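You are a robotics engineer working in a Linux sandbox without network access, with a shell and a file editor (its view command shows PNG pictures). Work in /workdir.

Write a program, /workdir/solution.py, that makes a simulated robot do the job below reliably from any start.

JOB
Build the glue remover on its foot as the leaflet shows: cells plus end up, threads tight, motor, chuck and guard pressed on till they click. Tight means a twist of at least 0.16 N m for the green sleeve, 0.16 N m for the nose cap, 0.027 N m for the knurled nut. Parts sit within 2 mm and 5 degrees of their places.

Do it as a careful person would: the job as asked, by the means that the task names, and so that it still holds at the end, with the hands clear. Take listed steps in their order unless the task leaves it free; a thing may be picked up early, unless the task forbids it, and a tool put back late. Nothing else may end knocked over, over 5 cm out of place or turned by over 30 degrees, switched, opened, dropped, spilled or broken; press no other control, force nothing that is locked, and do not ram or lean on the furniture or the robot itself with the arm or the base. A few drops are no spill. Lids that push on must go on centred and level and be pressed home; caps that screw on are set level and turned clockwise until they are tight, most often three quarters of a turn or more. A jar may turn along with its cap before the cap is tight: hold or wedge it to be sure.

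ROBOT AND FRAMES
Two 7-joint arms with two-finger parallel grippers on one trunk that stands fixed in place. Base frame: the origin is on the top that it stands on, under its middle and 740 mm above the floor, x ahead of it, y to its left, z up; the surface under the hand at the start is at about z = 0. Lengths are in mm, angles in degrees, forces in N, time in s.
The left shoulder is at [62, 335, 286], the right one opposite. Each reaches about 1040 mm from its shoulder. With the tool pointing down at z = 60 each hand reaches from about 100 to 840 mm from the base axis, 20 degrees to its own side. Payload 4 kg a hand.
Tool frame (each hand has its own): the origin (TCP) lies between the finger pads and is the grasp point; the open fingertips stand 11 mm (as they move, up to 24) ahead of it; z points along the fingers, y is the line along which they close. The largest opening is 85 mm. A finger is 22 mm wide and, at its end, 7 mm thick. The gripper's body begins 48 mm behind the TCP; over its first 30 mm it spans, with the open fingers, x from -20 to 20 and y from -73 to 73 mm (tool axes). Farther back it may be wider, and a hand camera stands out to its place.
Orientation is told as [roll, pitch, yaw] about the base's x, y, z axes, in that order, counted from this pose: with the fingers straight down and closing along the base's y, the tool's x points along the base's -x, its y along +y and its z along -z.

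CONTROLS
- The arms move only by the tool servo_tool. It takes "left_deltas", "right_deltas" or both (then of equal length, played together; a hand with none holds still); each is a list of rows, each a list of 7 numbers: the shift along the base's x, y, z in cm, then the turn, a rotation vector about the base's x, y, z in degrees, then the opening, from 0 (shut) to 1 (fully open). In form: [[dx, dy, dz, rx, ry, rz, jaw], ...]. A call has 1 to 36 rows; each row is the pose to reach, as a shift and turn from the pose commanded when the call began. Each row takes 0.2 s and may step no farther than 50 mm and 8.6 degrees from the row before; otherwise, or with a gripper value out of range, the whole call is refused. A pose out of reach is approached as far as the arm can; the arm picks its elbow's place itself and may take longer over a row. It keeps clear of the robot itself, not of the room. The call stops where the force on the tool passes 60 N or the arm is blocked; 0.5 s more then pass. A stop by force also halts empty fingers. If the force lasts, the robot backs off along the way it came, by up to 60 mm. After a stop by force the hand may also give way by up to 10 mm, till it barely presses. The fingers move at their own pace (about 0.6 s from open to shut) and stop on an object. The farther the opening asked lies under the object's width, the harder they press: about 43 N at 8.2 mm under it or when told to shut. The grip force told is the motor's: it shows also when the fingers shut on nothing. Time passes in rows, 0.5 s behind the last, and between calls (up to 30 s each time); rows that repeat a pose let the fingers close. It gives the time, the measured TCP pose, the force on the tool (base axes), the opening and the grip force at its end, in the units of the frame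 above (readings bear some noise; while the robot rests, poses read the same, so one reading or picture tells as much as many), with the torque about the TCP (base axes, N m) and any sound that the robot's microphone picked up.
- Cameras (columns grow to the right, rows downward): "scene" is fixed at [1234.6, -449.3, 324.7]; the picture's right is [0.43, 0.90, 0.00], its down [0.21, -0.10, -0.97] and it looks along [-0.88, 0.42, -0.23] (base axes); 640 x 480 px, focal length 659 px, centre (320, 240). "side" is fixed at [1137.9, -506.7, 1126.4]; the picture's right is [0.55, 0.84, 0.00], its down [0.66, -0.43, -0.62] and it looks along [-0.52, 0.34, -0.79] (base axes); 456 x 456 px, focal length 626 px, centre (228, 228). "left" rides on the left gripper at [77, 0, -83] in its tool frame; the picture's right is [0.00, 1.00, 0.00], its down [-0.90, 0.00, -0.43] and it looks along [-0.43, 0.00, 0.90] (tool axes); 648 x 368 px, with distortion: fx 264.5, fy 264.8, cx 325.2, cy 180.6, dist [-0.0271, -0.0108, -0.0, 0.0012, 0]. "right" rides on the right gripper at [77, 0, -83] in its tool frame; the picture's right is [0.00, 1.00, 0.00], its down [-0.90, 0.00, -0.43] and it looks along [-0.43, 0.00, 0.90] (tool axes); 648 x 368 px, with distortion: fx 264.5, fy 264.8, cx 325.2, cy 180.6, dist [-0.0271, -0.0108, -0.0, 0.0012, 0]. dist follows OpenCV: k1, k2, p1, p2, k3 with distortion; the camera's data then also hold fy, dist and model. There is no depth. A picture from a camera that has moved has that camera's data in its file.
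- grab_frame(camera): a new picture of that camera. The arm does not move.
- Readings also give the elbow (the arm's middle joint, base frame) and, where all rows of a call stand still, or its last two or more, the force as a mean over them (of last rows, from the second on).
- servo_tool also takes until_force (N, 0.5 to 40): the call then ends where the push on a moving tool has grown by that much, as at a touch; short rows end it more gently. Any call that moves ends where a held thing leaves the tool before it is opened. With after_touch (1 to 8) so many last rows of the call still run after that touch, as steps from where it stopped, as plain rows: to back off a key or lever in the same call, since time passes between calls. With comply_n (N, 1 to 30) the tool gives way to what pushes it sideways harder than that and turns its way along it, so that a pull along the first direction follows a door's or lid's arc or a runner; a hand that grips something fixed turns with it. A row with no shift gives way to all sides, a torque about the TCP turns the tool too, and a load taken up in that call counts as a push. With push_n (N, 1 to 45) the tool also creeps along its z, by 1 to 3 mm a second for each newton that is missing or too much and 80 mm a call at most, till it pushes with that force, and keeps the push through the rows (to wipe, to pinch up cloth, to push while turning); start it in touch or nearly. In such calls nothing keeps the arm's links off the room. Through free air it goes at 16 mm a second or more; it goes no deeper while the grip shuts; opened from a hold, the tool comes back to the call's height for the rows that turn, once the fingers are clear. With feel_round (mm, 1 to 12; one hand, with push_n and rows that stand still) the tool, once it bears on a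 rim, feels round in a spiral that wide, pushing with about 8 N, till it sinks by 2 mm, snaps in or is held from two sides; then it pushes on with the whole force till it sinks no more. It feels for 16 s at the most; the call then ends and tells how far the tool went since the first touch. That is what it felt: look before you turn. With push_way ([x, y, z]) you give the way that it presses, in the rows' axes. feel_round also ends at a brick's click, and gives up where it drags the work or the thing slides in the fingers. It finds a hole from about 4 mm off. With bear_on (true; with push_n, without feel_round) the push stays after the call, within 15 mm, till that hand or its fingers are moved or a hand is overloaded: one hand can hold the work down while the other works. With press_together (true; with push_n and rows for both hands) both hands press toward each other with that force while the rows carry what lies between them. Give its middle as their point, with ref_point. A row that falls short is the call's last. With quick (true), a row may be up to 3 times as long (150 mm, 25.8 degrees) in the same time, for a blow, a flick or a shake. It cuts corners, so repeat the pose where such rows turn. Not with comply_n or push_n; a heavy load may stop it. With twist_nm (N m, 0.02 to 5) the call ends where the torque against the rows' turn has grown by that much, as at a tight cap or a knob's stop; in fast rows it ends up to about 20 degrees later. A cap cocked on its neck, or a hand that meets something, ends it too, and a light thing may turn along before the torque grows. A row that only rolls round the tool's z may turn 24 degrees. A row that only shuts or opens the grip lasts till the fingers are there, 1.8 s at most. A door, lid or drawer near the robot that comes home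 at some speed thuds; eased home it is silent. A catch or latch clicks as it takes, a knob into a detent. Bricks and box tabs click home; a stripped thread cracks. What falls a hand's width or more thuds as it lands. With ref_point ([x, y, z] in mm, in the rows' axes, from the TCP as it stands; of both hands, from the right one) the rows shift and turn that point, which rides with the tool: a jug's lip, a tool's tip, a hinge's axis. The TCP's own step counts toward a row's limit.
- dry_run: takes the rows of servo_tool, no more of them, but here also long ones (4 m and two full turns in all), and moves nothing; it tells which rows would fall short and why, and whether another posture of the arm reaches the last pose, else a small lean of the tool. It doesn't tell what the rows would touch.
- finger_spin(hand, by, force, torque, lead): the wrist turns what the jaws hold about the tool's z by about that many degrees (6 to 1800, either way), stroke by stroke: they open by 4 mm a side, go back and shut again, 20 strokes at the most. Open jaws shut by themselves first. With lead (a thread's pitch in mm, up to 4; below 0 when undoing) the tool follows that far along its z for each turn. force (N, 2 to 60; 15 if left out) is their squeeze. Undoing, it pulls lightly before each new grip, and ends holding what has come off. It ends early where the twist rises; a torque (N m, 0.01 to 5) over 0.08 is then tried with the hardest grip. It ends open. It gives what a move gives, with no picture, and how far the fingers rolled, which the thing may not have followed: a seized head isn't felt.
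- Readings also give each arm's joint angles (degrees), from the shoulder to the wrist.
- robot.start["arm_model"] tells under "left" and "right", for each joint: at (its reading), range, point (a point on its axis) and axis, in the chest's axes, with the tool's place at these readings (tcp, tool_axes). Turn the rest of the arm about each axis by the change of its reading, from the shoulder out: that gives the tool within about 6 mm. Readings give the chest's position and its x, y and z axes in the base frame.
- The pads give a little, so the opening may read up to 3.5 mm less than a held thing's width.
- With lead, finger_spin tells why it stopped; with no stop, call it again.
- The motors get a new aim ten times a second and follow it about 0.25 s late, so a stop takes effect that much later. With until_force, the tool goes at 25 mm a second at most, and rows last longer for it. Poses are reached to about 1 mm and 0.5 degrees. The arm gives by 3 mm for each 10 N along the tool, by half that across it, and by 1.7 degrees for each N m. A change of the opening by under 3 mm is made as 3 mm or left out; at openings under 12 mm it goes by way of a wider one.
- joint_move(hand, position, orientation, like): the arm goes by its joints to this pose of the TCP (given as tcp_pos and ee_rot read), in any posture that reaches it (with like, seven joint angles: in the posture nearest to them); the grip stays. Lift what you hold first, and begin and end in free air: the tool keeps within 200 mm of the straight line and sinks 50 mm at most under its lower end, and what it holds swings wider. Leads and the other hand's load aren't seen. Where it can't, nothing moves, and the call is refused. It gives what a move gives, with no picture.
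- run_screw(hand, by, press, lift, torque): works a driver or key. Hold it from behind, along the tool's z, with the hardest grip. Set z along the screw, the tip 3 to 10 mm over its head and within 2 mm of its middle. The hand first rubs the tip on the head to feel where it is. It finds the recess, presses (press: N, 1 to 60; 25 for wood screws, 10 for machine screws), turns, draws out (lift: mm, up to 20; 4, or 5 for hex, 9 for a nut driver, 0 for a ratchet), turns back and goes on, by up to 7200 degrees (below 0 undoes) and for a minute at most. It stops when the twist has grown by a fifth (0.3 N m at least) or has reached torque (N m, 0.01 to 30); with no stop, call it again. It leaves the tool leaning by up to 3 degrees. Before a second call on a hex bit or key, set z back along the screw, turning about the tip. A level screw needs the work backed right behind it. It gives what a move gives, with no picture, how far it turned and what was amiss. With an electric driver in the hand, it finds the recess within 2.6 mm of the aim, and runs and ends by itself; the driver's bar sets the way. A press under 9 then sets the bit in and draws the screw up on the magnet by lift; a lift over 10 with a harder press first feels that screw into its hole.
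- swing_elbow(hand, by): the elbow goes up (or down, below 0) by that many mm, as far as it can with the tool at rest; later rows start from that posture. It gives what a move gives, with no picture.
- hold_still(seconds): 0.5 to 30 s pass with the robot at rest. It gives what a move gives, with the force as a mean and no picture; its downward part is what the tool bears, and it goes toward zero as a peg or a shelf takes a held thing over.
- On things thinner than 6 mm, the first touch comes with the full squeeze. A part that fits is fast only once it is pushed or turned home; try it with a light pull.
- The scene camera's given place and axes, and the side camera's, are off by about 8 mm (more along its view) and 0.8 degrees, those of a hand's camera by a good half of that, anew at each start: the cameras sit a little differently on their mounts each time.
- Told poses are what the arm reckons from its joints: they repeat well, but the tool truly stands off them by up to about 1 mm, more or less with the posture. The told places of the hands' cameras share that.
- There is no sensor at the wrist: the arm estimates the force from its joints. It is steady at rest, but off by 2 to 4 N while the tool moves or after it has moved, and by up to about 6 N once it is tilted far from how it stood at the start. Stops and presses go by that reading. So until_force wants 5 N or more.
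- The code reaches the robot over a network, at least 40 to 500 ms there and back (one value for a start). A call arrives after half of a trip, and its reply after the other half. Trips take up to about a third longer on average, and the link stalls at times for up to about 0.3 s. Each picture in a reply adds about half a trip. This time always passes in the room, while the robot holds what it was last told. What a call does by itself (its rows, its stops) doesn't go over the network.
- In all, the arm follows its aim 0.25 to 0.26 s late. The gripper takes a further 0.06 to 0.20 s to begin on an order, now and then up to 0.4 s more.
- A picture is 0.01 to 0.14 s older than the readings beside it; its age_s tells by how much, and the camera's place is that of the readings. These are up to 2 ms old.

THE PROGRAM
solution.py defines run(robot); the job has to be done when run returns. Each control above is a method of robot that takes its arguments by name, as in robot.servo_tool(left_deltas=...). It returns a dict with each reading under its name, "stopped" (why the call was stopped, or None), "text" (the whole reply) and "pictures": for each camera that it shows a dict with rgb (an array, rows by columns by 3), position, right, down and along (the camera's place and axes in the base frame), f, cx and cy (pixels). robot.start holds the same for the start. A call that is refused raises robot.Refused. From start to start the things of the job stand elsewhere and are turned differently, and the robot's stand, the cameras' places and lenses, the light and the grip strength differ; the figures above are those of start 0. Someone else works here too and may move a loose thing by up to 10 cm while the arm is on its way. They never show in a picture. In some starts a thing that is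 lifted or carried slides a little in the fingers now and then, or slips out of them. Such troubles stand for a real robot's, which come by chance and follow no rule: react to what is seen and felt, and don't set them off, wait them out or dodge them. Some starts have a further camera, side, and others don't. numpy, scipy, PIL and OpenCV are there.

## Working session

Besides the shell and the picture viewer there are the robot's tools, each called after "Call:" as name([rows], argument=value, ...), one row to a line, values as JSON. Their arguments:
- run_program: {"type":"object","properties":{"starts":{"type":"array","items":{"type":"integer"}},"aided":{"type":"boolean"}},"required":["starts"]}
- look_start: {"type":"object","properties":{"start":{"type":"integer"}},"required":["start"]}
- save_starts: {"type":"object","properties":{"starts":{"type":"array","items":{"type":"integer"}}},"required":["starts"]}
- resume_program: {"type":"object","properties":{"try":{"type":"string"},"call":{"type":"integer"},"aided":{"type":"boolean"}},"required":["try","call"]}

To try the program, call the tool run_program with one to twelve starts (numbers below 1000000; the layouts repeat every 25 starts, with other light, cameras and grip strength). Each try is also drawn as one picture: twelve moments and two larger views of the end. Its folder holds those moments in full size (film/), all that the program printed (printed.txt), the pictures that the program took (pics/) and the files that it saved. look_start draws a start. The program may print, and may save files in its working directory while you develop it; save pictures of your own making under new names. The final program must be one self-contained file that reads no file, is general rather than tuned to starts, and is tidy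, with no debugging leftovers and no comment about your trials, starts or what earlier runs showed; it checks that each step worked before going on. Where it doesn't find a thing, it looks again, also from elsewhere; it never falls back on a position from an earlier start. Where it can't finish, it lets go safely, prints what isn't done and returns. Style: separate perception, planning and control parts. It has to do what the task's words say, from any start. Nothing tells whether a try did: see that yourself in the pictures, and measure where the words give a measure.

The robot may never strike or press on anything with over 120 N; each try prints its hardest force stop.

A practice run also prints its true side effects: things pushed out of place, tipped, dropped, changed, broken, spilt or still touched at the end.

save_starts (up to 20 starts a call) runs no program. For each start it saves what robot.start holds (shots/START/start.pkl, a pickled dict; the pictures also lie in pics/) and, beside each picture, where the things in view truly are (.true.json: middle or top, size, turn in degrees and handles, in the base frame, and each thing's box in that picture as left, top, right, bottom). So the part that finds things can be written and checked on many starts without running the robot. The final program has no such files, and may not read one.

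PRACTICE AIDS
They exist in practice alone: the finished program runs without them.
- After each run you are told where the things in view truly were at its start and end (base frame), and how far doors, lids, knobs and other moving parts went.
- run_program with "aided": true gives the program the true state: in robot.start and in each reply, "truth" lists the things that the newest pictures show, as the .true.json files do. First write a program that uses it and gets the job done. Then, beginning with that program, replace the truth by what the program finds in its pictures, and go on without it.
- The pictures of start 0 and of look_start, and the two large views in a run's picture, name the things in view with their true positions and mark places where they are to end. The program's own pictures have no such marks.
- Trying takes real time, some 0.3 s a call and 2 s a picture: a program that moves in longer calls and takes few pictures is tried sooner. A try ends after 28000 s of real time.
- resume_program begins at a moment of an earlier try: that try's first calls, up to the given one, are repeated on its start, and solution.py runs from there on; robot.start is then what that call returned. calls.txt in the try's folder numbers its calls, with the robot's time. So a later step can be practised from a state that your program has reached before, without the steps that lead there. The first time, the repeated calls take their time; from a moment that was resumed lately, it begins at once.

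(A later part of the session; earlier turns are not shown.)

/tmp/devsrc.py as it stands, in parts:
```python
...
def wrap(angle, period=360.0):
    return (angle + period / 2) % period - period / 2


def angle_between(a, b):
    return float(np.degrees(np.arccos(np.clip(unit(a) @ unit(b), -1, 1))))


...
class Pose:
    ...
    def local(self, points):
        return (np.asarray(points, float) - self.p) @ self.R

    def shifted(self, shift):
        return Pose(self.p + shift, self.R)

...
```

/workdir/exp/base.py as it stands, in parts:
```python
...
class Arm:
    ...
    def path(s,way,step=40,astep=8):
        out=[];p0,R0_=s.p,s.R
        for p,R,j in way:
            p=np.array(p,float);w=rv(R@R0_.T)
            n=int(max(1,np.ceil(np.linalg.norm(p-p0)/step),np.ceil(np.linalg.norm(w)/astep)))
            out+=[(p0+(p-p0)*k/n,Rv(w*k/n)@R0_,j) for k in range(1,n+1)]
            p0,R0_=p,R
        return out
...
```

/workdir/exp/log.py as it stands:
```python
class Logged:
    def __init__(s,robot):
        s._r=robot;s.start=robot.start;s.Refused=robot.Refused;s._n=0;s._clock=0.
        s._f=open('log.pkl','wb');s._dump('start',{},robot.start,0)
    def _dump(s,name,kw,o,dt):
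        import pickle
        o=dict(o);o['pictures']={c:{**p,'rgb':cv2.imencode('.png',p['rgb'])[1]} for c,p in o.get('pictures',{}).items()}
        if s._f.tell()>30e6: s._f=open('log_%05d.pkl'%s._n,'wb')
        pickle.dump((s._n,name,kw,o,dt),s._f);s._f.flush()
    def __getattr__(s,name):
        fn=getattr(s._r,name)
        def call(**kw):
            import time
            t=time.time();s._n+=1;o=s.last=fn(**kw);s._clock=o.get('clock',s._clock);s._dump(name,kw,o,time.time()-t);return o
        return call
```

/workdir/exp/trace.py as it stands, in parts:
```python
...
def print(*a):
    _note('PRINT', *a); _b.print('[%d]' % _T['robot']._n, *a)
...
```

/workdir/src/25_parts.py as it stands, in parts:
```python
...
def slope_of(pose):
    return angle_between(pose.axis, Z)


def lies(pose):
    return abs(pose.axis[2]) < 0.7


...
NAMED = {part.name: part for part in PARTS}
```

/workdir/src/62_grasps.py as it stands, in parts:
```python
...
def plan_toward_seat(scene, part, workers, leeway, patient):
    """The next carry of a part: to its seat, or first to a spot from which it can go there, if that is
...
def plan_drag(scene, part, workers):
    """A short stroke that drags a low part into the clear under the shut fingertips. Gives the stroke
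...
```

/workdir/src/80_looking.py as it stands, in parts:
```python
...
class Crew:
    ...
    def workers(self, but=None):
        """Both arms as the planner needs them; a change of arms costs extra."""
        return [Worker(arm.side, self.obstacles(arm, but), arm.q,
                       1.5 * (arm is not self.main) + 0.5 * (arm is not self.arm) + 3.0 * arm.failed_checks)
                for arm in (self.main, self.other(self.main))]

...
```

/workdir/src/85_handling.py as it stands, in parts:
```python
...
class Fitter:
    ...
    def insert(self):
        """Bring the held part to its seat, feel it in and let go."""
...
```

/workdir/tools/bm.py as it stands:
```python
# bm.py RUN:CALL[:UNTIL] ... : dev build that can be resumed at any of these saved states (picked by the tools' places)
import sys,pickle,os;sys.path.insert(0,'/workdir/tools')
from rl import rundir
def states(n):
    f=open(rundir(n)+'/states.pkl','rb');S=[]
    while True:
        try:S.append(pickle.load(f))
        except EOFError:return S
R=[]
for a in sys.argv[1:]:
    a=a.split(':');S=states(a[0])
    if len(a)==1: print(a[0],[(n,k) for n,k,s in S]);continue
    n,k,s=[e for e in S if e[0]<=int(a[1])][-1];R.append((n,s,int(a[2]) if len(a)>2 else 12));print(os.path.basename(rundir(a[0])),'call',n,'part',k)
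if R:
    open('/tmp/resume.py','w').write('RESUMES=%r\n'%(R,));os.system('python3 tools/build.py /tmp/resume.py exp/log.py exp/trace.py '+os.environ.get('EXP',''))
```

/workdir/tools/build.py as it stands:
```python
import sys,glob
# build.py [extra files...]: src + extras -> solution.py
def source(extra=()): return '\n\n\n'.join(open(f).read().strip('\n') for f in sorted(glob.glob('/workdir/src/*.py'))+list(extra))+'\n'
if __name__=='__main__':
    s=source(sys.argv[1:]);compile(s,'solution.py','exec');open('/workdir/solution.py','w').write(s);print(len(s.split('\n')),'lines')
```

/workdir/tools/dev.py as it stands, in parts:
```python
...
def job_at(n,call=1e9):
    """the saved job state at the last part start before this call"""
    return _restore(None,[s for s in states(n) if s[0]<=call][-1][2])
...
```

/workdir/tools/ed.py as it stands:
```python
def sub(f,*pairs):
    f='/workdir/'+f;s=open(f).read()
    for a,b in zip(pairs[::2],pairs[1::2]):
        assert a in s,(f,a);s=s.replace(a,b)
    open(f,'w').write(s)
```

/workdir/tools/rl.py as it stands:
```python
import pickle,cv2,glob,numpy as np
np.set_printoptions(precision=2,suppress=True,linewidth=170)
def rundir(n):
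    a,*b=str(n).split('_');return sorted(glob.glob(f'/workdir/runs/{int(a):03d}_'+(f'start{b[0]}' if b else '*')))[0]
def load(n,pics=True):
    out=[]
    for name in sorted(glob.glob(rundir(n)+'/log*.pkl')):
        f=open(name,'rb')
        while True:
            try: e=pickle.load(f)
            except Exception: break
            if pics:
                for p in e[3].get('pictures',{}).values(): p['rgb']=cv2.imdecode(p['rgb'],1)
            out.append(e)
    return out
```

```bash
cd /workdir && cat src/25_parts.py src/40_scene.py; cat tools/dev.py
```

```text
# ======================================================================================
# The things of the job: colours, sizes and how they fit together
# ======================================================================================

# Each colour is a mix of rows: mean and spread of its tint (see tints_of) from the mat's, and share.
TINTS = {
    "mat": [(0, 0, -.05, .025, .025, .22, .9), (0, -.01, -.65, .035, .035, .3, .1)],
    "table": [(.38, -.61, .23, .025, .04, .22, .9), (.39, -.62, -.4, .035, .05, .3, .1)],
    "block": [(.42, -.51, .1, .04, .06, .22, .85), (.43, -.5, -.7, .04, .07, .3, .15)],
    "white": [(.2, -.24, .5, .035, .06, .25, .85), (.17, -.21, -.2, .04, .06, .3, .15)],
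    "metal": [(.17, -.18, .25, .04, .04, .42, .75), (.08, -.08, -.4, .05, .05, .3, .15), (.3, -.36, -.2, .07, .12, .35, .1)],
    "black": [(.18, -.19, -1.0, .04, .05, .4, .68), (.06, -.04, -1.6, .07, .07, .45, .22), (.34, -.47, -1.4, .07, .16, .5, .1)],
    "purple": [(.36, .31, -.58, .13, .12, .33, .41), (.42, .54, -.83, .07, .07, .26, .4), (.25, .03, .03, .08, .1, .28, .19)],
    "pine": [(.02, -.33, -.11, .09, .1, .42, .3), (-.34, -.46, -.66, .13, .06, .24, .4), (-.13, -.37, -.4, .09, .05, .23, .3)],
    "green": [(-.76, -.92, -.5, .09, .07, .27, .6), (-.53, -.76, -.46, .17, .13, .45, .3), (-1.1, -1.1, -1.5, .17, .14, .42, .1)],
    "orange": [(.83, -.82, -.42, .05, .1, .35, .46), (.9, -1.03, -.7, .05, .13, .3, .28), (.71, -.55, -.22, .06, .1, .36, .26)],
    "brass": [(.4, -1.01, -.37, .05, .11, .33, .48), (.32, -.72, -.26, .06, .15, .56, .4), (.49, -1.3, -.9, .06, .21, .33, .12)]}
GROUND = ("mat", "table", "block")
COLOURS = ["any", *TINTS]

MAT_TOP, PLATE_TOP, BLOCK_TOP = 0.3, 13.3, 16.0
SCREWS = np.array([[x, y, PLATE_TOP + 0.4] for x in (-45.25, 45.25) for y in (-28.15, 28.15)])
POCKET_OFFSET, PIN_OFFSET = 9.7, 13.0

FOOT = Shape(
    [Slab((110, 76, PLATE_TOP), Pose(Z * PLATE_TOP / 2), "metal"),
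     Lathe([(0, 13.3, "any"), (23, 13.3, "black"), (23, 21, "black"), (20.2, 21, "black"),
            (20.2, 29.2, "black"), (0, 29.2, "black")])],
    [(*screw, 1.55, 3.0) for screw in SCREWS] + [(side * POCKET_OFFSET, 0, 29.3, 9.3, 0.5) for side in (-1, 1)], 3.0)
CELL = Shape(
    [Lathe([(0, 0, "purple"), (8.85, 0, "purple"), (8.85, 33.9, "purple"), (7.0, 33.9, "white"), (3.45, 33.9, "metal"),
            (3.45, 35, "metal"), (0, 35, "metal")])], spacing=1.6)
BRIDGE = Shape(
    [disc(19.7, 0, 8, "white")] + [disc(1.2, 8, 16, "brass", (0, side * PIN_OFFSET)) for side in (-1, 1)]
    + [Slab((28, 5, 0.2), Pose(Z * 8.1), "brass")],
    under_marks=[(side * POCKET_OFFSET, 0, 0, 9.2, 0.7) for side in (-1, 1)])
BOARD = Shape(
    [disc(19.5, 0, 1.6, "pine")] + [disc(3.0, 1.6, 4.2, "metal", (side * 9, 0)) for side in (-1, 1)],
    [(0, side * PIN_OFFSET, 1.6, r, 1.5) for side in (-1, 1) for r in (1.63, 3.46)],
    under_marks=[(0, side * PIN_OFFSET, 0, 1.63, 3.0) for side in (-1, 1)])
CUP = Shape(
    [Lathe([(0, 4, "orange"), (16.2, 4, "orange"), (16.2, 0, "orange"), (19.4, 0, "orange"), (19.4, 14.9, "orange"),
            (14.9, 15, "orange"), (14.35, 14.2, "orange"), (14.35, 7.1, "orange"), (0, 7.1, "orange")])],
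    [(0, side * PIN_OFFSET, 7.1, 1.6, 2.5) for side in (-1, 1)],
    under_marks=[(0, side * PIN_OFFSET, 4, 1.6, 2.5) for side in (-1, 1)])
MOTOR = Shape(
    [Lathe([(0, 0, "black"), (13.5, 0, "black"), (13.85, 3.6, "metal"), (13.85, 37.4, "metal"), (5, 38, "metal"),
            (5, 40.8, "metal"), (1.4, 40.8, "metal"), (1.4, 56.7, "metal"), (0, 56.7, "metal")])])
SLEEVE = Shape(
    [Lathe([(21, 0, "green"), (23.05, 0, "green"), (23.05, 72, "green"), (21.8, 72, "green"), (21.7, 78, "green"),
            (20.3, 78, "green")])], spacing=3.0)
CAP = Shape(
    [Lathe([(22, 0, "black"), (24, 0, "black"), (24, 11.6, "black"), (7.4, 16.3, "black"), (7.4, 18.8, "black"),
            (5.35, 18.8, "black"), (5.35, 13, "black"), (22, 8, "black")])])
CHUCK = Shape(
    [Lathe([(1.5, 0, "brass"), (5.75, 0, "brass"), (5.75, 16, "brass"), (3.8, 16, "brass"), (3.8, 22, "brass"),
            (2.9, 24, "brass"), (1.6, 24, "brass")])], spacing=1.2)
ROD = Shape([disc(1.5, 0, 50, "metal")], spacing=1.5)
NUT = Shape(
    [Lathe([(4.2, 0, "metal"), (7.05, 0, "metal"), (7.05, 8.9, "metal"), (4.5, 11.9, "metal"), (1.6, 11.9, "black"),
            (1.6, 8, "black"), (4.2, 7, "black")])], spacing=1.0)
GUARD = Shape(
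    [Lathe([(7.3, 0, "white"), (10.7, 0, "white"), (10.2, 9.8, "white"), (10.2, 67.1, "white"), (8.5, 70.1, "white"),
            (0, 70.1, "white"), (0, 68, "black"), (7.3, 68, "black")])])
BLOCK = Shape([Slab((220, 56, BLOCK_TOP), Pose(Z * BLOCK_TOP / 2), "block")], spacing=5.0)
PEDESTAL = Shape([disc(11, BLOCK_TOP, 25, "block", (-75, 0))], spacing=4.0)
LEAFLET = Shape([Slab((420, 305, 1), Pose([0, -22, 132.5], turn(X * 60.3)), "white")], spacing=8.0)
LEAFLET_STAND = Shape([Slab((420, 190, 2), Pose([0, 2, 1]), "any")], spacing=12.0)
POST = Shape([disc(56, 0, 280, "any")], spacing=12.0)

# The table top in the frame of the foot, which is bolted to it. Walls stand behind it and to its left.
TABLE_LOW, TABLE_HIGH = np.array([-700.0, -370.0]), np.array([700.0, 480.0])

# Heights of a part's bottom on its way home: it may first touch at entry, has found its way when it
# is under caught, can be let go at lodged, and ends at seat.
Heights = namedtuple("Heights", "entry caught lodged seat")
# Fingertips this far apart press on the part at this height.
Click = namedtuple("Click", "height opening")
# The thread's pitch, the squeeze and the torque (N m) to turn it with, and the fingertips' height on the part.
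# Tightening takes the loose stack under the part along by its play, an angle.
Thread = namedtuple("Thread", "pitch squeeze torque tips play", defaults=(0.0,))


# A part's slope is the angle between its axis and the vertical.
UP, SIDE, DOWN = 0, 90, 180


def slope_of(pose):
    return angle_between(pose.axis, Z)


def lies(pose):
    return abs(pose.axis[2]) < 0.7


class Part:
    """A part of the kit. The pads may hold it within band, a range of heights, but not within spared;
    in a tight spot also by its neck (heights and radius), and by its knobs (their width) when it is too
    thin to be taken off a top. It is centred on its host, or else stands offset along the foot's x, and
    may have to be threaded over a guide first. rests are the slopes at which it stays on a level top, a
    keyed part has to be turned like its host, and stand is its place on the parts block. A top-heavy part
    can tip the loose stack off the cells. Under the height trapped, a part hooks others if it is drawn up."""

    def __init__(self, name, shape, colours, band, heights, host=None, offset=0.0, fastening=None, spared=None,
                 neck=None, knobs=None, rests=(UP, SIDE, DOWN), keyed=False, stand=None, guide=None,
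                 top_heavy=False, trapped=-np.inf):
        self.name, self.shape, self.colours, self.band, self.spared = name, shape, colours, band, spared
        self.heights, self.host, self.offset, self.fastening = Heights(*heights), host, offset, fastening
        self.neck, self.knobs, self.rests, self.keyed, self.stand, self.guide = neck, knobs, rests, keyed, stand, guide
        self.top_heavy, self.trapped = top_heavy, trapped
        self.radius, self.height = float(shape.solids[0].rz[:, 0].max()), float(shape.solids[0].rz[:, 1].max())
        self.centre = float(np.average(shape.points[:, 2], weights=shape.areas))
        self.flat, self.slender = self.height < self.radius, self.radius < 3
        self.plain = Shape(shape.solids[:1]) if keyed else shape
        under_skin = shape.points - 1.2 * shape.normals
        self.flesh = under_skin[shape.contains(under_skin)]
        self.rims = np.vstack([solid.rz + [abs(solid.at[0]), 0] for solid in shape.solids if isinstance(solid, Lathe)])

    def lift(self, slope):
        """How high the part's origin is when it touches a top at this slope."""
        return float((self.rims @ [np.sin(np.radians(slope)), -np.cos(np.radians(slope))]).max())

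    def resting(self, slope, p=(0, 0, 0), yaw=0.0):
        """The pose with the part's middle over p, on a top at p's height."""
        R = turn(Z * yaw) @ turn(Y * slope)
        return Pose(np.array(p, float) + Z * self.lift(slope) - (R @ self.shape.middle) * [1, 1, 0], R)

    def rest_of(self, pose):
        """The resting slope that is nearest to a pose."""
        return min(self.rests, key=lambda rest: abs(rest - slope_of(pose)))

    def leans(self, pose):
        return abs(self.rest_of(pose) - slope_of(pose)) > 4

    def reversed(self, pose):
        """The part end for end, at the same place."""
        return pose.turned(turn(pose.R[:, 1] * 180), pose(Z * self.centre))


# The parts in the order of the leaflet's steps.
PARTS = [
    Part("first cell", CELL, ("purple",), (13, 33), (30, 22, 18, 18), offset=-POCKET_OFFSET),
    Part("second cell", CELL, ("purple",), (13, 33), (42, 22, 18, 18), offset=POCKET_OFFSET),
    Part("contact bridge", BRIDGE, ("white",), (1, 8), (53, 50.5, 49, 49), rests=(UP, SIDE, 157), keyed=True),
    Part("round board", BOARD, ("pine",), (-2, 1.6), (65, 61.5, 60.5, 57), "contact bridge", knobs=24.0,
         rests=(UP, DOWN), keyed=True, stand=(-75, 0, 25)),
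    Part("motor cup", CUP, ("orange",), (2, 15), (63, 59.8, 58.6, 58.6), "contact bridge", keyed=True),
    Part("motor", MOTOR, ("metal", "black"), (10, 37), (74, 70, 67, 66), "motor cup", fastening=Click(37.6, 14.0),
         rests=(UP, SIDE), top_heavy=True),
    Part("green sleeve", SLEEVE, ("green",), (4, 72), (76, 30, 27, 22), fastening=Thread(1.7, 20, 0.35, 64.0),
         spared=(54, 63)),
    Part("nose cap", CAP, ("black",), (2, 11.5), (102, 99.8, 98.5, 94), fastening=Thread(1.5, 20, 0.35, 2.0)),
    Part("brass chuck", CHUCK, ("brass",), (1, 16), (124, 119, 115, 114), "motor", fastening=Click(24.0, 0.0),
         neck=(17, 22, 3.8), rests=(UP, SIDE)),
    Part("steel rod", ROD, ("streak",), (17, 50), (139, 133, 124, 124), "brass chuck", rests=(UP, SIDE), stand=(85, 0, 3)),
    Part("knurled nut", NUT, ("metal",), (1, 9), (175, 134.5, 132, 130), "brass chuck",
         fastening=Thread(0.7, 10, 0.05, 1.5, 8.0), guide="steel rod"),
    Part("rod guard", GUARD, ("white",), (11, 67), (175, 112.2, 111, 110), "knurled nut", fastening=Click(70.1, 0.0),
         trapped=121.0)]
NAMED = {part.name: part for part in PARTS}
# ======================================================================================
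# Perception: what is known of the table
# ======================================================================================

class Scene:
    """Where the things are, as far as the pictures have shown. Parts are loose on the table, or built
    on the foot; a part that is neither is in the hand or has to be searched for."""

    FAINT, LIKELY, SURE, PLAIN = 0.08, 0.2, 0.33, 0.55

    def __init__(self, views, foot, shoulders):
        self.foot = facing_mat(views, foot)
        self.leaflet = max((search_leaflet([view], self.foot) for view in views), key=lambda fit: fit[0])[1]
        self.posts = [(POST, Pose([*p[:2], 0])) for p in [*shoulders, np.zeros(3)]]
        self.block, self.loose, self.built, self.last_seen, self.ruled_out = None, {}, {}, {}, []

    def pose_of(self, part):
        return self.built.get(part) or self.loose.get(part)

    def last_place(self, part):
        """Where a search for a loose part begins."""
        return self.loose[part].p if part in self.loose else self.last_seen.get(part, self.foot([0, -200, 0]))

    def forget(self, part):
        if self.pose_of(part) is not None:
            self.last_seen[part] = self.pose_of(part).p
        self.built.pop(part, None)
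        self.loose.pop(part, None)

    def things(self, but=None):
        """All that stands on the table, as (shape, pose)."""
        return [(FOOT, self.foot), (LEAFLET, self.leaflet), (LEAFLET_STAND, self.leaflet)] \
            + [(BLOCK, self.block), (PEDESTAL, self.block)] * (self.block is not None) \
            + [(part.shape, pose) for part, pose in {**self.loose, **self.built}.items() if part is not but]

    def near(self, point, but=None):
        """The things that might hide something at this point."""
        return [(shape, pose) for shape, pose in self.things(but)
                if shape not in (LEAFLET, LEAFLET_STAND) and norm((pose(shape.middle) - point)[:2]) < shape.reach + 70]

    def walls(self):
        """The walls, as (normal, offset): the room is where normal @ point < offset."""
        behind, left = self.foot.R[:, 1], -self.foot.R[:, 0]
        return [(behind, behind @ self.foot.p + TABLE_HIGH[1]), (left, left @ self.foot.p - TABLE_LOW[0])]

    def ground(self, points):
        """These points, moved to the top of whatever is under them."""
        points = np.array(points, float)
        points[..., 2] = MAT_TOP
        for shape, pose, top in ((FOOT, self.foot, PLATE_TOP), (BLOCK, self.block, BLOCK_TOP)):
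            if pose is not None:
                points[..., 2] += top * (np.abs(pose.local(points)[..., :2]) < shape.high[:2]).all(-1)
        return points

    def underfoot(self, part, pose):
        """The free height under a part, or a slender part's upper end, if it doesn't rest on the top below it."""
        gap = pose.p[2] - part.lift(slope_of(pose)) - self.ground(pose(part.shape.middle * (1 + part.slender)))[2]
        return gap if gap > 3 else 0.0

    # ---- loose things

    def grid_round(self, point, reach):
        middle = self.foot.local(point)[:2].clip(TABLE_LOW + 40, TABLE_HIGH - 40)
        return plan_grid(self.foot, np.maximum(middle - reach, TABLE_LOW + 5), np.minimum(middle + reach, TABLE_HIGH - 15))

    def update(self, views, grid):
        """Forget the parts that these views show to be gone, and search a grid for the missing ones.
        Gives the ratings of the searches."""
        self.follow_block(views, grid)
        ratings = {}
        for part in sorted(PARTS, key=lambda part: -part.shape.areas.sum()):
            if part in self.loose and self._gone(views, part):
                self.forget(part)
            if self.pose_of(part) is None:
                ratings[part] = self.search(part, views, grid)
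        return ratings

    def _gone(self, views, part):
        shape, pose = part.shape, self.loose[part]
        others = self.near(pose.p, part)
        views = [view for view in best_views(views, shape, pose, others) if view.scale(pose.p) * part.radius > 4]
        return bool(views) and colour_score(views, shape, pose, others) < 0.15 \
            and bare_share(views, pose(shape.points), others) > 0.5

    def follow_block(self, views, grid):
        """Fit the parts block anew, and search for it if it is unknown or has moved."""
        before, fits = self.block, [(self.SURE, None)]
        if before is not None:
            if not best_views(views, BLOCK, before):
                return
            fits.append(settle(views, BLOCK, before, [1.5, 2, 0, 0, 0, 0.7]))
< truncated lines 252-274 >
...ose(part.stand) for yaw in (0, 180)] \
            if part.stand and self.block else []
        score, pose = self._best(part, [fit_resting(views, part, stand, self.near(stand.p, part), 4, 1.0)
                                        for stand in stands])
        if score > (self.FAINT if part.slender else self.LIKELY):
            score += self.SURE
            if part.flat and self.block.local(pose.p)[0] > 0:
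                self.block = self.block.turned(turn(Z * 180))
        else:
            guesses = [hint] * (hint is not None) + list(self._guesses(part, views, grid))
            score, pose = self._best(part, [self._fit_loose(part, views, guess, span) for guess in guesses])
        if score > least:
            self.loose[part] = pose
        return score

    def _guesses(self, part, views, grid):
        """Poses at which the pictures suggest a part."""
        masks = [view.uncovered([thing for thing in self.things(part) if thing[1] is not self.block] + self.posts)
                 for view in views]
        for slope in [UP, SIDE][part.slender:1 + (SIDE in part.rests)]:
            rest, yaws = part.resting(slope), range(0, 180, 5) if part.slender else range(0, 360, 15) if slope else [0]
            evidence = plan_evidence(views, masks, part.colours, self.ground(grid) + Z * rest(Z * part.centre)[2])
            count = 5 if part.slender else 1 if slope and part.flat else 3
            for p, yaw in patches([(evidence, rest(part.shape.points))], grid, yaws, count):
                yield part.resting(slope, self.ground(p), yaw)
        if part.radius < 15 and not part.slender and norm(grid - self.foot.p).min() < 40:
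            tower = self.tower()
            for x, y in itertools.product((-38, 0, 38), (-20, 20)):
                pose = part.resting(UP, self.foot([x, y, PLATE_TOP]))
                yield seek(best_views(views, part.shape, pose, tower), part.shape, pose, 19, (0,), tower, self.foot.R, 27)

    def _fit_loose(self, part, views, guess, span):
        others = self.near(guess.p, part)
        score, pose = fit_resting(views, part, guess, others, span)
        grounded = self._grounded(part, pose)
        if norm(grounded(part.shape.middle) - pose(part.shape.middle)) > 2:
            return fit_resting(views, part, grounded, others, span)
        return score, pose

    def _grounded(self, part, pose):
        """The nearest pose at which a part rests on the top under it."""
        return part.resting(part.rest_of(pose), self.ground(pose(part.shape.middle)), heading(pose.axis))

    def _best(self, part, fits):
        """The best of these fits that is possible."""
        return max((fit for fit in fits if fit[0] > 0 and self._possible(part, fit[1])), key=lambda fit: fit[0],
                   default=(0.0, None))

    def _possible(self, part, pose):
        """Whether a pose is neither ruled out nor inside another thing. Hollow parts may sit round built ones."""
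        centre = pose(part.shape.middle)
        core = centre + (pose(part.shape.points[::7]) - centre) * 0.4

        def within(shape, place):
            return (np.abs(place.local(core) - shape.middle) < 0.7 * (shape.high - shape.middle)).all(1).mean() > 0.5

        def cuts(shape, place):
            return shape.contains(place.local(pose(part.flesh))).mean() > (0.04 if shape is part.shape else 0.35)

        held_up = lies(pose) or not part.slender or self.on_stand(part, pose, self.block) or self.on_tower(part, pose)
        return held_up and (norm((centre - self.foot.p)[:2]) > 23 or centre[2] > 33) \
            and not any(other is part and norm(centre - place) < 10 for other, place in self.ruled_out) \
            and not any(within(other.shape, place) for other, place in self.loose.items() if other is not part) \
            and not any(cuts(other.shape, place) for other, place in self.built.items() if other is not part)

    def rule_out(self, part, pose):
        self.ruled_out.append((part, pose(part.shape.middle)))
        self.forget(part)

    def identify(self, part, views, rough):
        """Tell from close views how a part rests or leans near a rough pose. Gives the rating, the pose
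        and its lead over the best fit that points another way."""
        middle, others = rough(part.shape.middle), self.near(rough.p, part)

        def fits_from(guess):
            score, pose = fit_leaning(views, part, guess, others)
            grounded = self._grounded(part, pose)
            close = norm(grounded(part.shape.middle) - pose(part.shape.middle)) < 4 and grounded.axis @ pose.axis > 0.95
            return [(score - 0.06, pose)] * bool(part.leans(pose) or self.underfoot(part, pose)) \
                + [fit_resting(views, part, grounded, others) for _ in range(int(close))]

        if self.on_stand(part, rough, self.block):
            fits = [fit_resting(views, part, rough, others, 4, 1.0)]
            if part.slender and fits[0][0] > self.FAINT:
                return fits[0][0] + self.SURE, fits[0][1], 1.0
        else:
            options = [self._grounded(part, rough)] + [part.resting(rest, self.ground(middle)) for rest in (UP, DOWN)
                                                       if rest in part.rests and rest != part.rest_of(rough)]
            fits = [fit_resting(views, part, option, others, 4) for option in options] + fits_from(rough)
        if self._best(part, fits)[0] < self.PLAIN:
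            for guess in seek_freely(best_views(views, part.shape, rough, others), part.shape, middle + 4 * Z,
                                     20 if self.on_tower(part, rough) else min(6 + part.shape.reach / 2, 18), others):
                fits += fits_from(guess)
        if self._best(part, fits)[0] == 0:
            return 0.0, None, 0.0
        fits += fits_from(part.reversed(self._best(part, fits)[1]))
        score, pose = self._best(part, fits)
        if part.shape is CELL:
            lead = plus_end_lead(views, pose, others)
            return score, pose if lead > 0 else part.reversed(pose), abs(lead) / 4
        if part.slender:
            ends = pose(np.outer([0, part.height], Z))
            freedom = 2 * ends[:, 2] - self.ground(ends)[:, 2]
            return score, pose if freedom[1] >= freedom[0] else part.reversed(pose), 1.0
        rivals = [other for other, place in fits if place.axis @ pose.axis < 0.5]
        return score, pose, score - max(rivals, default=0.0)

    @staticmethod
    def on_stand(part, pose, block):
        return bool(part.stand) and block is not None and slope_of(pose) < 5 \
            and norm(np.abs(block.local(pose.p)) - np.abs(part.stand)) < 9

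    def sharpen_round(self, part, views):
        """Fit the close neighbours of a part anew."""
        centre = self.loose[part](part.shape.middle)
        for other, pose in list(self.loose.items()):
            if other is not part and not other.stand \
                    and norm(pose(other.shape.middle) - centre) < part.shape.reach + other.shape.reach + 30:
                score, pose = fit_resting(views, other, pose, self.near(pose.p, other), 4)
                if score > self.SURE:
                    self.loose[other] = pose

    # ---- the foot and what is built on it

    def rebase(self, foot):
        """Take over another reckoning of the foot's place."""
        change = foot @ self.foot.inv()
        self.foot, self.built = foot, {part: change @ pose for part, pose in self.built.items()}

    def on_tower(self, part, pose):
        return norm((pose(part.shape.middle) - self.foot.p)[:2]) < 30 and self.underfoot(part, pose) > 0

    def tower(self, but=None):
        return [(FOOT, self.foot)] + [(part.shape, pose) for part, pose in self.built.items() if part is not but]

    def tower_top(self, but=None):
        return max(self.foot.local(pose(shape.points))[:, 2].max() for shape, pose in self.tower(but))

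    def top_of(self, part):
        return self.built[part](Z * part.shape.high[2])

    def seat(self, part, height):
        """The pose of a part in line with its seat, with its bottom at this height over the foot's base."""
        host = NAMED.get(part.host)
        if host not in self.built:
            return self.foot @ Pose([part.offset, 0, height])
        return upright([*self.top_of(host)[:2], self.foot.p[2] + height], (self.built[host] if part.keyed else self.foot).yaw)

    def misplacement(self, view, but=None, others=()):
        """How far the tower seems to stand off its known place in this view, which is the arm's error."""
        return refine([view], Group(self.tower(but)), Pose(), [0.8, 0.8, 0.5, 0, 0, 0], others=others,
                      reaches=(3, 2, 1.5, 1.5)).p

    def measure(self, part, views, heights):
        """Fit a part on the tower, trying these heights of its bottom. Gives its rating and pose."""
        others, fits = self.tower(part), []
        for height in heights:
            pose = refine(views, part.shape, self.seat(part, height), [0.8, 0.8, 2, 3, 3, 3 * part.keyed], others=others)
            fits.append((rating(views, part.shape, pose, others), pose))
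        return max(fits, key=lambda fit: fit[0])
import sys,time;sys.path.insert(0,'/workdir/tools')
from rl import *
import build
open('/tmp/devsrc.py','w').write(build.source())
exec(compile(build.source(),'/tmp/devsrc.py','exec'))
M0=Pose([0.52,5.79,4.9],turn([-0.21,0.13,-0.13]))
def tool_of(o,h): return Pose(o[h+'_tcp_pos'],Rotation.from_euler('xyz',o[h+'_ee_rot'],degrees=True).as_matrix()@TOOL_DOWN)
def views_of(n,h='right',mount=M0):
    V=[];last=None
    for k,name,kw,o,dt in load(n):
        if h+'_tcp_pos' in o: last=o
        if k and h in o['pictures']:
            v=View(o['pictures'][h],mount,tool_of(last,h),last[h+'_grip_width']);v.call=k;v.truth=o.get('truth');V.append(v)
    return V
def draw(v,items,centre=None,half=None,px=380,gam=.75,label='',others=()):
    if centre is None: centre=items[0][1](items[0][0].middle)
    half=half or items[0][0].reach*1.25
    c=v.project(np.array(centre,float));s=px/2/(half*v.scale(centre))
    A=np.array([[s,0,px/2-s*c[0]],[0,s,px/2-s*c[1]]])
    im=cv2.warpAffine(v.rgb,A,(px,px),flags=cv2.INTER_CUBIC);im=(255*(im.clip(0,255)/255)**gam).astype(np.uint8)[...,::-1].copy()
    for sh,po in items:
        _,u,n,w=outline_in(v,sh,po,others)
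        for a in u@A[:,:2].T+A[:,2]: cv2.circle(im,(int(a[0]*16),int(a[1]*16)),14,(0,0,255),-1,cv2.LINE_AA,4)
    cv2.putText(im,label,(3,14),0,.45,(0,255,255),1);return im
def save(ims,cols,f='/workdir/v/a.png'):
    ims=list(ims)
    while len(ims)%cols: ims.append(ims[0]*0)
    cv2.imwrite(f,np.vstack([np.hstack(ims[i:i+cols]) for i in range(0,len(ims),cols)]))
def lie(shape,c,yaw):
    R=turn(Z*yaw)@turn(Y*90);return Pose(np.array(c,float)-R@shape.middle,R)
SH={'purple cell':'CELL','contact bridge':'BRIDGE','round board':'BOARD','motor cup':'CUP','steel rod':'ROD','silver motor':'MOTOR','green sleeve':'SLEEVE','nose cap':'CAP','brass chuck':'CHUCK','knurled nut':'NUT','rod guard':'GUARD','parts block':'BLOCK'}
def true_pose(t):
    s=globals()[SH[t['name']]]
    if t['tilt']>45: return s,lie(s,t['centre'],t['yaw']-(90 if t['name']=='rod guard' else 0))
    return s,upright([*t['centre'][:2],t['foot_top_z'][0]],t['yaw'])
def start_of(i):
    import pickle;return pickle.load(open(f'/workdir/shots/{i}/start.pkl','rb'))
def start_views(s):
    return {c:View(p,None,*((tool_of(s,c),85.) if c in('left','right') else ())) for c,p in s['pictures'].items()}
def all_views(n,mounts={}):
    """hand views of a run, with .call .truth .side"""
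    L=load(n);s=L[0][3];V=[];last={h:s for h in('left','right')}
    mat={h:mat_tint(s['pictures'][h]['rgb']) for h in last};cam={h:tool_of(s,h).inv()@View(s['pictures'][h]).told for h in last}
    for k,name,kw,o,dt in L[1:]:
        for h in last:
            if h+'_tcp_pos' in o: last[h]=o
            if h in o['pictures']:
                v=View(o['pictures'][h],mounts.get(h),None,last[h][h+'_grip_width'],mat[h]);v.tool=v.told@cam[h].inv();v.call=k;v.truth=o.get('truth');v.side=h;V.append(v)
    return V
def data(n):
    import pickle
    tags,m,leaf=pickle.load(open(rundir(n)+'/meta.pkl','rb'));tags=dict(tags);V=all_views(n,{h:Pose(*m[h][:2]) for h in m})
    for v in V: v.tag=tags.get(v.call,'cal')
    return V,Pose(*next(m[h][2] for h in m if m[h][2])),Pose(*leaf)
DATA=['29_3','29_17']+['30_%d'%i for i in(0,2,5,6,7,9,12,13,15,18,20)]
NM=dict(zip(['purple cell','purple cell','contact bridge','round board','motor cup','silver motor','green sleeve','nose cap','brass chuck','steel rod','knurled nut','rod guard'],PARTS))
def tpose(t):
    if t['name']=='parts block': return BLOCK,upright([*t['centre'][:2],0],t['yaw'])
    p=NM[t['name']];side=45<t['tilt']<135;z=t['centre'][2]-p.radius if side else t['foot_top_z'][0]
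    z=0 if z<2 else PLATE_TOP if 12<z<15 else z
    return p.shape,p.resting(SIDE if side else UP if t['tilt']<90 else DOWN,[*t['centre'][:2],z],t['yaw']-90*(t['name']=='rod guard' and side))
def remount(n):
    import pickle,json,os
    f=rundir(n)+'/meta.pkl';tags,m,leaf=pickle.load(open(f,'rb'));V=[v for v in all_views(n) if v.call not in dict(tags)]
    for h in m:
        if not m[h][2]: continue
        F=Pose(*m[h][2]);S=[]
        for v in V:
            if v.side==h: v.camera=v.told@Pose(*m[h][:2]);r,q=settle([v],FOOT,F,[4,4,4,1,1,1]);S+=[(v,*e) for e in screw_pixels(v,q)]
        a,b,e=solve_mount(S,F);print(n,h,len(S),a,rotvec(a.R),b,round(e,2));m[h]=(a.p,a.R,(b.p,b.R))
    pickle.dump((tags,m,leaf),open(f,'wb'))
def scene_of(F,Lf):
    S=Scene.__new__(Scene);S.foot,S.leaflet,S.block,S.loose,S.built,S.ruled_out,S.last_seen=F,Lf,None,{},{},[],{};S.posts=[(POST,Pose(p)) for p in([0,0,0],[60,330,0],[60,-330,0])];return S
exec(open('/workdir/exp/trace.py').read().split('def _pack')[1].join(['def _pack','']).split('_build_next =')[0])
def states(n):
    import pickle
    f=open(rundir(n)+'/states.pkl','rb');S=[]
    while True:
        try:S.append(pickle.load(f))
        except EOFError:return S
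def job_at(n,call=1e9):
    """the saved job state at the last part start before this call"""
    return _restore(None,[s for s in states(n) if s[0]<=call][-1][2])
def run_views(n):
    A=job_at(n).crew.arms;V={}
    for k,name,kw,o,dt in load(n):
        for h,a in A.items():
            if h+'_grip_width' in o: a.width=o[h+'_grip_width']
            if name=='grab_frame' and h in o['pictures']: v=V[k]=a.view_of(o['pictures'][h]);v.call,v.truth,v.side=k,o.get('truth'),h
    return V
def truth(v,name): return [t for t in v.truth or [] if name in t['name']]
def some_views(n,calls):
    A=job_at(n).crew.arms;V={}
    for k,name,kw,o,dt in load(n,False):
        for h,a in A.items():
            if h+'_grip_width' in o: a.width=o[h+'_grip_width']
            if k in calls and name=='grab_frame' and h in o['pictures']:
                v=V[k]=a.view_of({**o['pictures'][h],'rgb':cv2.imdecode(o['pictures'][h]['rgb'],1)});v.call,v.side=k,h
    return V
```

```bash
cd /workdir && export OMP_NUM_THREADS=1 && cat > /tmp/d1.py <<'E'
exec(open('tools/dev.py').read())
for call in (205,233,245):
    J=job_at('064_168',call);S=J.scene;p=NAMED['round board']
    print(call,p in S.loose and (S.foot.local(S.loose[p].p),slope_of(S.loose[p]),wrap(S.loose[p].yaw-S.foot.yaw,360)))
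    if p in S.loose:
        t=time.time();W=J.crew.workers(p);pl=plan_drag(S,p,W)
        print(time.time()-t, pl and (S.foot.R.T@pl[0],len(pl[1]),[ (S.foot.local(t.p).round(1),round(angle_between(-t.axis,Z))) for t in pl[1][:3]]))
        if pl:
            S.loose[p]=S.loose[p].shifted(pl[0]*.75)
            print(plan_toward_seat(S,p,J.crew.workers(p),.6,False))
E
python3 /tmp/d1.py; grep -n "def fingertip" -A12 src/*.py; grep -n "def hand_boxes" -A25 src/*.py
```

```text
205 False
233 (array([-82.57, -24.51,  -0.01]), 8.537736462515939e-07, 166.75517811931428)
src/30_vision.py:5:def fingertip(width):
src/30_vision.py-6-    """How far the fingertips stand ahead of the TCP at this opening."""
src/30_vision.py-7-    return 24.3 - 57.3 + np.sqrt(57.3 ** 2 - (width / 2 - 5) ** 2)
src/30_vision.py-8-
src/30_vision.py-9-
src/30_vision.py-10-def finger_boxes(width):
src/30_vision.py-11-    """Lower and upper corners of boxes round the hand's +y half, in the tool frame."""
src/30_vision.py-12-    tip, inner = fingertip(width), width / 2
src/30_vision.py-13-    return np.array([[[-11.8, inner - 0.6, tip - 40], [11.8, inner + 14.5, tip + 1]],
src/30_vision.py-14-                     [[-20, inner - 5, tip - 62], [20, inner + 34, tip - 35]],
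src/30_vision.py-15-                     [[-24, -1, -110], [24, 76, -44]]])
src/30_vision.py-16-
src/30_vision.py-17-
src/50_kinematics.py:114:def hand_boxes(width, opening):
src/50_kinematics.py-115-    """Boxes (lower and upper corners) round a hand whose fingers move between two widths."""
src/50_kinematics.py-116-    tip, short, inner, outer = fingertip(width), fingertip(opening), width / 2, opening / 2
src/50_kinematics.py-117-    half = [[[-11, inner, short - 38], [11, outer + 7.5, tip]],
src/50_kinematics.py-118-            [[-7.5, inner + 6, short - 38], [7.5, outer + 14, tip - 7]],
src/50_kinematics.py-119-            [[-20, inner - 4, short - 58], [20, outer + 34, tip - 35]],
src/50_kinematics.py-120-            [[-23, 0, -98], [23, max(outer + 35, 69), -44]]]
src/50_kinematics.py-121-    boxes = half + [[[a[0], -b[1], a[2]], [b[0], -a[1], b[2]]] for a, b in half]
src/50_kinematics.py-122-    return np.array(boxes + [[[-44, -48, -310], [44, 48, -56]], [[30, -24, -127], [106, 24, -67]],
src/50_kinematics.py-123-                             [[-65, -23, -120], [-30, 23, -64]], [[30, -52, -175], [95, 52, -133]]], float)
src/50_kinematics.py-124-
src/50_kinematics.py-125-
src/50_kinematics.py-126-def box_gap(boxes, points):
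src/50_kinematics.py-127-    """Distance from the nearest of the points to the nearest of the boxes."""
src/50_kinematics.py-128-    if not len(points):
src/50_kinematics.py-129-        return np.inf
src/50_kinematics.py-130-    return float(norm(np.maximum(np.maximum(boxes[:, None, 0] - points, points - boxes[:, None, 1]), 0)).min())
src/50_kinematics.py-131-
src/50_kinematics.py-132-
src/50_kinematics.py-133-def box_corners(boxes):
src/50_kinematics.py-134-    return np.concatenate([boxes[:, pick, [0, 1, 2]] for pick in itertools.product((0, 1), repeat=3)])
src/50_kinematics.py-135-
src/50_kinematics.py-136-
src/50_kinematics.py-137-class Obstacles:
src/50_kinematics.py-138-    """The table, walls, the mast, the other arm and the things, as one arm has to avoid them."""
src/50_kinematics.py-139-Traceback (most recent call last):
  File "/tmp/d1.py", line 6, in <module>
    t=time.time();W=J.crew.workers(p);pl=plan_drag(S,p,W)
                                         ~~~~~~~~~^^^^^^^
  File "/tmp/devsrc.py", line 1912, in plan_drag
    spots = [0.0] + [-0.3, 0.3] * (lies(pose) and part.height > 30)
                    ~~~~~~~~~~~~^~~~~~~~~~~~~~~~~~~~~~~~~~~~~~~~~~~
TypeError: can't multiply sequence by non-int of type 'numpy.bool'
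```

```bash
cd /workdir && python3 tools/bm.py 064_168:233:4 064_161:749 064_170:186:6 064_170:222:6; ls runs | tail -30
```

```text
3094 lines
064_start168 call 233 part 3
064_start161 call 749 part 11
064_start170 call 186 part 5
064_start170 call 222 part 5
061_start159
062_start42
062_start43
062_start44
062_start45
062_start46
062_start47
062_start48
062_start49
062_start51
062_start52
062_start53
062_start57
063_start43
064_start160
064_start161
064_start162
064_start163
064_start164
064_start165
064_start166
064_start167
064_start168
064_start169
064_start170
064_start171
065_start170
066_start170
067_start170
068_start170
```

```bash
cd /workdir && export OMP_NUM_THREADS=1 && python3 - <<'E'
import sys;sys.path.insert(0,'tools')
from ed import sub
sub('src/62_grasps.py','''    spots = [0.0] + [-0.3, 0.3] * (lies(pose) and part.height > 30)
''','''    spots = (0.0, -0.3, 0.3) if lies(pose) and part.height > 30 else (0.0,)
''')
E
python3 /tmp/d1.py;  python3 tools/bm.py 064_168:233:4 064_161:749 064_170:186:6 064_170:222:6; cat exp/trace.py
```

```text
205 False
233 (array([-82.57, -24.51,  -0.01]), 8.537736462515939e-07, 166.75517811931428)
0.3832697868347168 (array([-24.  ,   0.14,   0.  ]), 12, [(array([-77.8, -24.5,  28.3]), 0), (array([-77.8, -24.5,  28.3]), 0), (array([-77.8, -24.5,  28.3]), 0)])
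(Carry(cost=np.float64(1.5545819601314008), side='right', grasp=(0.0, 0.0, 25.5), width=24.0, by_touch=True, opening=(np.float64(38.0), np.float64(38.0)), above=array([68.29, 54.17, -0.05, 61.67,  0.04, 64.17, 98.77]), goal=(314.4, 149.9, 60.8), over=array([ 61.92,  38.45,  -0.03,  78.03,   0.01,  63.53, 119.26])), True)
245 (array([-82.89, -24.34,  -0.01]), 8.537736462515939e-07, 166.7433205956654)
0.3741588592529297 (array([-24.  ,   0.14,   0.  ]), 12, [(array([-78.1, -24.4,  28.3]), 0), (array([-78.1, -24.4,  28.3]), 0), (array([-78.1, -24.4,  28.3]), 0)])
(Carry(cost=np.float64(1.5572682469304904), side='right', grasp=(0.0, 0.0, 25.5), width=24.0, by_touch=True, opening=(np.float64(38.0), np.float64(38.0)), above=array([68.29, 54.22, -0.05, 61.56,  0.04, 64.23, 98.76]), goal=(314.4, 150.0, 60.8), over=array([ 61.92,  38.46,  -0.03,  77.99,   0.01,  63.55, 119.16])), True)
3094 lines
064_start168 call 233 part 3
064_start161 call 749 part 11
064_start170 call 186 part 5
064_start170 call 222 part 5
import time as _time, pickle as _pickle, traceback as _tb, builtins as _b, base64 as _b64
RESUME = globals().get('RESUME')
_T = {'f': None, 'depth': 0, 'robot': None}
def _fmt(a):
    if isinstance(a, Part): return a.name
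    if isinstance(a, Pose): return '%r/ax%s/y%.1f' % (a, np.round(a.axis, 3).tolist(), a.yaw)
    if isinstance(a, Carry): return 'Carry(%.2f %s w%.1f open%s grasp%s goal%s above%s over%s)' % (a.cost, a.side, a.width, np.round(a.opening,1).tolist(), _fmt(a.grasp), _fmt(a.goal), np.round(a.above).astype(int).tolist(), np.round(a.over).astype(int).tolist())
    if isinstance(a, (float, np.floating)): return '%.2f' % a
    if isinstance(a, np.ndarray): return str(np.round(a, 2).tolist()) if a.size < 9 else 'arr%s' % (a.shape,)
    if isinstance(a, tuple) and len(a) < 5 and not isinstance(a, Worker): return '(' + ', '.join(map(_fmt, a)) + ')'
    if isinstance(a, (list, tuple)): return '[%d]' % len(a)
    if isinstance(a, (str, int, bool, np.bool_, np.integer)) or a is None: return str(a)
    if isinstance(a, Arm): return a.side
    return ''
def _note(*a):
    r = _T['robot']
    _T['f'].write('%4d %6.0f %s%s\n' % (r._n, r._clock, '  ' * _T['depth'], ' '.join(map(str, a)))); _T['f'].flush()
def print(*a):
    _note('PRINT', *a); _b.print('[%d]' % _T['robot']._n, *a)
def _trace(owner, name, enter=True, after=None):
    fn = owner[name] if isinstance(owner, dict) else getattr(owner, name)
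    def w(*a, **k):
        head = '%s(%s)' % (name, ', '.join(filter(None, [_fmt(x) for x in a] + ['%s=%s' % (n, _fmt(x)) for n, x in k.items()])))
        if enter: _note('>', head)
        _T['depth'] += 1; t = _time.process_time()
        try: o = fn(*a, **k)
        finally: _T['depth'] -= 1
        t = _time.process_time() - t
        extra = after(a, o) if after else ''
        if not enter or o is not None or extra: _note('<' if enter else '=', name if enter else head, '->', _fmt(o), extra, '[%.1fs]' % t if t > 1.5 else '')
        return o
    if isinstance(owner, dict): owner[name] = w
    else: setattr(owner, name, w)
def _arm(a, o):
    m = a[0]; return 'tcp%r F%s w%.1f %s' % (m.pose, np.round(m.force, 1).tolist(), m.width, m.reply.get('heard') or '')
def _loose(a, o):
    s = a[0].scene; return '\n' + '\n'.join('              %s %s' % (p.name, _fmt(q)) for p, q in s.loose.items()) + '\n              block %s leaflet %s' % (_fmt(s.block), _fmt(s.leaflet))
for n in ('build_next', 'clear_round_foot', 'move_aside', 'place', 'make_room', 'stand_clear', 'review', 'verify', 'take_off', 'sits', 'stack_stands'): _trace(Job, n)
for n in ('set_down', 'insert', '_feel_in', 'recover', '_stand_over', 'click', 'screw', 'unscrew', 'square_up', 'slide_block', '_draw_out'): _trace(Fitter, n)
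_trace(Fitter, 'take', after=lambda a, o: 'held ' + _fmt(a[0].held) + ' planned ' + _fmt(a[2].grasp.inv()))
_trace(Crew, 'calibrate', after=lambda a, o: 'mount %s %s foot %s' % (a[1].mount, _fmt(rotvec(a[1].mount.R)), _fmt(a[1].foot)))
_trace(Crew, 'survey', after=_loose)
_trace(Crew, 'examine', after=lambda a, o: _fmt(a[0].scene.loose.get(a[1])))
_trace(Crew, 'inspect', after=lambda a, o: _fmt(a[0].scene.foot.inv() @ a[0].scene.built[a[1]]) if o else '')
_trace(Crew, 'find')
for n in ('identify', 'misplacement', 'measure', 'rule_out'): _trace(Scene, n, False)
_trace(Scene, 'search', False, lambda a, o: _fmt(a[0].loose.get(a[1])))
for n in ('play', 'spin', 'joint_move'): _trace(Arm, n, False, _arm)
_trace(Arm, 'look', False)
for n in ('plan_toward_seat', 'plan_stand', 'fit_gripped', 'fit_held', 'fit_foot_freely'): _trace(globals(), n, False)
def _pack(x):
    if isinstance(x, Pose): return ('#pose', x.p.tolist(), x.R.tolist())
    if isinstance(x, Part): return ('#part', x.name)
    if isinstance(x, Shape): return ('#shape', next(k for k, v in globals().items() if v is x))
    if isinstance(x, np.ndarray): return ('#arr', x.tolist(), str(x.dtype))
    if isinstance(x, dict): return ('#dict', [(_pack(k), _pack(v)) for k, v in x.items()])
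    if isinstance(x, (list, tuple, set)): return ('#' + type(x).__name__, [_pack(v) for v in x])
    return x.item() if isinstance(x, np.generic) else x
def _unpack(x):
    if not isinstance(x, tuple): return x
    k = x[0]
    if k == '#pose': return Pose(x[1], x[2])
    if k == '#part': return NAMED[x[1]]
    if k == '#shape': return globals()[x[1]]
    if k == '#arr': return np.array(x[1], x[2])
    if k == '#dict': return {_unpack(a): _unpack(b) for a, b in x[1]}
    return {'#list': list, '#tuple': tuple, '#set': set}[k](_unpack(v) for v in x[1])
def _state(job):
    c = job.crew
    return _pack({'scene': vars(job.scene), 'done': job.done, 'more': (job.in_doubt, job.fitter.clicked, job.fitter.turned), 'main': c.main.side, 'arm': c.arm.side,
                  'arms': {s: {k: v for k, v in vars(a).items() if k not in ('robot', 'chain', 'reply')} for s, a in c.arms.items()},
                  'parking': {a.side: q for a, q in c.parking.items()},
                  'start': {k: _T['robot'].start[k] for k in ('arm_model', 'chest position', 'chest axes')}})
def _restore(robot, state):
    s = _unpack(state); job = Job.__new__(Job); c = Crew.__new__(Crew); c.scene = Scene.__new__(Scene); vars(c.scene).update(s['scene'])
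    if robot is not None and hasattr(robot, '_r'): robot.start = {**robot.start, **s['start']}
    c.arms = {}
    for side, v in s['arms'].items():
        a = c.arms[side] = Arm.__new__(Arm); vars(a).update({'failed_checks': 0, 'pairs': [], 'drift': np.zeros(3), **v}); a.robot = robot; a.chain = Chain(s['start'], side)
    c.parking = {c.arms[k]: q for k, q in s['parking'].items()}; c.main, c.arm = c.arms[s['main']], c.arms[s['arm']]
    job.robot, job.done, job.crew, job.scene, job.fitter = robot, s['done'], c, c.scene, Fitter(c)
    job.setbacks = job.dead_ends = 0; job.in_doubt, job.fitter.clicked, job.fitter.turned = s.get('more', (False, set(), job.fitter.turned))
    return job
_build_next = Job.build_next
def _saving(job):
    with open('states.pkl', 'ab') as f: _pickle.dump((_T['robot']._n, len(job.done), _state(job)), f)
    _note('=====', PARTS[len(job.done)].name)
    return _build_next(job)
Job.build_next = _saving
_run = run
def run(robot):
    global Job, RESUME
    if 'RESUMES' in globals():
        RESUME = min(RESUMES, key=lambda r: sum(norm(a['pose'].p - robot.start[h + '_tcp_pos']) for h, a in _unpack(r[1])['arms'].items()))
    robot = _T['robot'] = Logged(robot); _T['f'] = open('trace.txt', 'w')
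    if RESUME:
        robot._n = RESUME[0]; job = _restore(robot, RESUME[1]); cls = Job
        with open('states.pkl', 'ab') as f: _pickle.dump((robot._n, len(job.done), RESUME[1]), f)
        def work():
            while len(job.done) < RESUME[2]: job.attempt(job.build_next)
        job.work = (lambda: experiment(job)) if 'experiment' in globals() else work; Job = lambda robot: job
    try: _run(robot)
    except Exception:
        _note(_tb.format_exc()); _b.print(_tb.format_exc()[-900:])
    _b.print('clock %.0f calls %d cpu %.0f' % (robot._clock, robot._n, _time.process_time()))
```

Call:
resume_program(try="064_start168", call=233)

```text
start 168: the program ran to its end; ended at 679 s after 56 calls; force stops 0; side effects: none; picture: runs/069_start168/film.png
truly, at the start (base frame, mm): purple cell middle [404.0, 207.0, 18.0], turned 30.0 degrees; purple cell middle [191.0, 342.0, 18.0], turned -94.0 degrees; contact bridge middle [457.0, 340.0, 8.0], turned -178.0 degrees; round board middle [262.0, 38.0, 27.0], turned -92.0 degrees; motor cup middle [284.0, 530.0, 8.0], turned -43.0 degrees; steel rod middle [259.0, -122.0, 28.0], turned -92.0 degrees; silver motor middle [427.0, -27.0, 14.0], turned 85.0 degrees; green sleeve middle [438.0, 103.0, 23.0], turned -114.0 degrees; nose cap middle [183.0, 168.0, 10.0], turned 142.0 degrees; brass chuck middle [215.0, -184.0, 6.0], turned -70.0 degrees; knurled nut middle [201.0, 50.0, 6.0], turned 140.0 degrees; rod guard middle [434.0, -110.0, 10.0], turned 142.0 degrees; leaflet middle [619.0, 252.0, 133.0], turned -92.0 degrees; parts block middle [260.0, -37.0, 13.0], turned -92.0 degrees
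truly, at the end (base frame, mm): purple cell middle [315.0, 140.0, 36.0], turned 7.0 degrees; purple cell middle [315.0, 160.0, 36.0], turned -104.0 degrees; contact bridge middle [315.0, 150.0, 57.0], turned 90.0 degrees; round board middle [316.0, 150.0, 59.0], turned -89.0 degrees; motor cup middle [284.0, 530.0, 8.0], turned -43.0 degrees; steel rod middle [258.0, -122.0, 28.0], turned -92.0 degrees; silver motor middle [427.0, -27.0, 14.0], turned 85.0 degrees; green sleeve middle [438.0, 103.0, 23.0], turned -114.0 degrees; nose cap middle [183.0, 168.0, 10.0], turned 142.0 degrees; brass chuck middle [215.0, -184.0, 6.0], turned -70.0 degrees; knurled nut middle [201.0, 50.0, 6.0], turned 140.0 degrees; rod guard middle [434.0, -110.0, 10.0], turned 142.0 degrees
[289] Not built: motor cup, motor, green sleeve, nose cap, brass chuck, steel rod, knurled nut, rod guard
clock 679 calls 289 cpu 32
```

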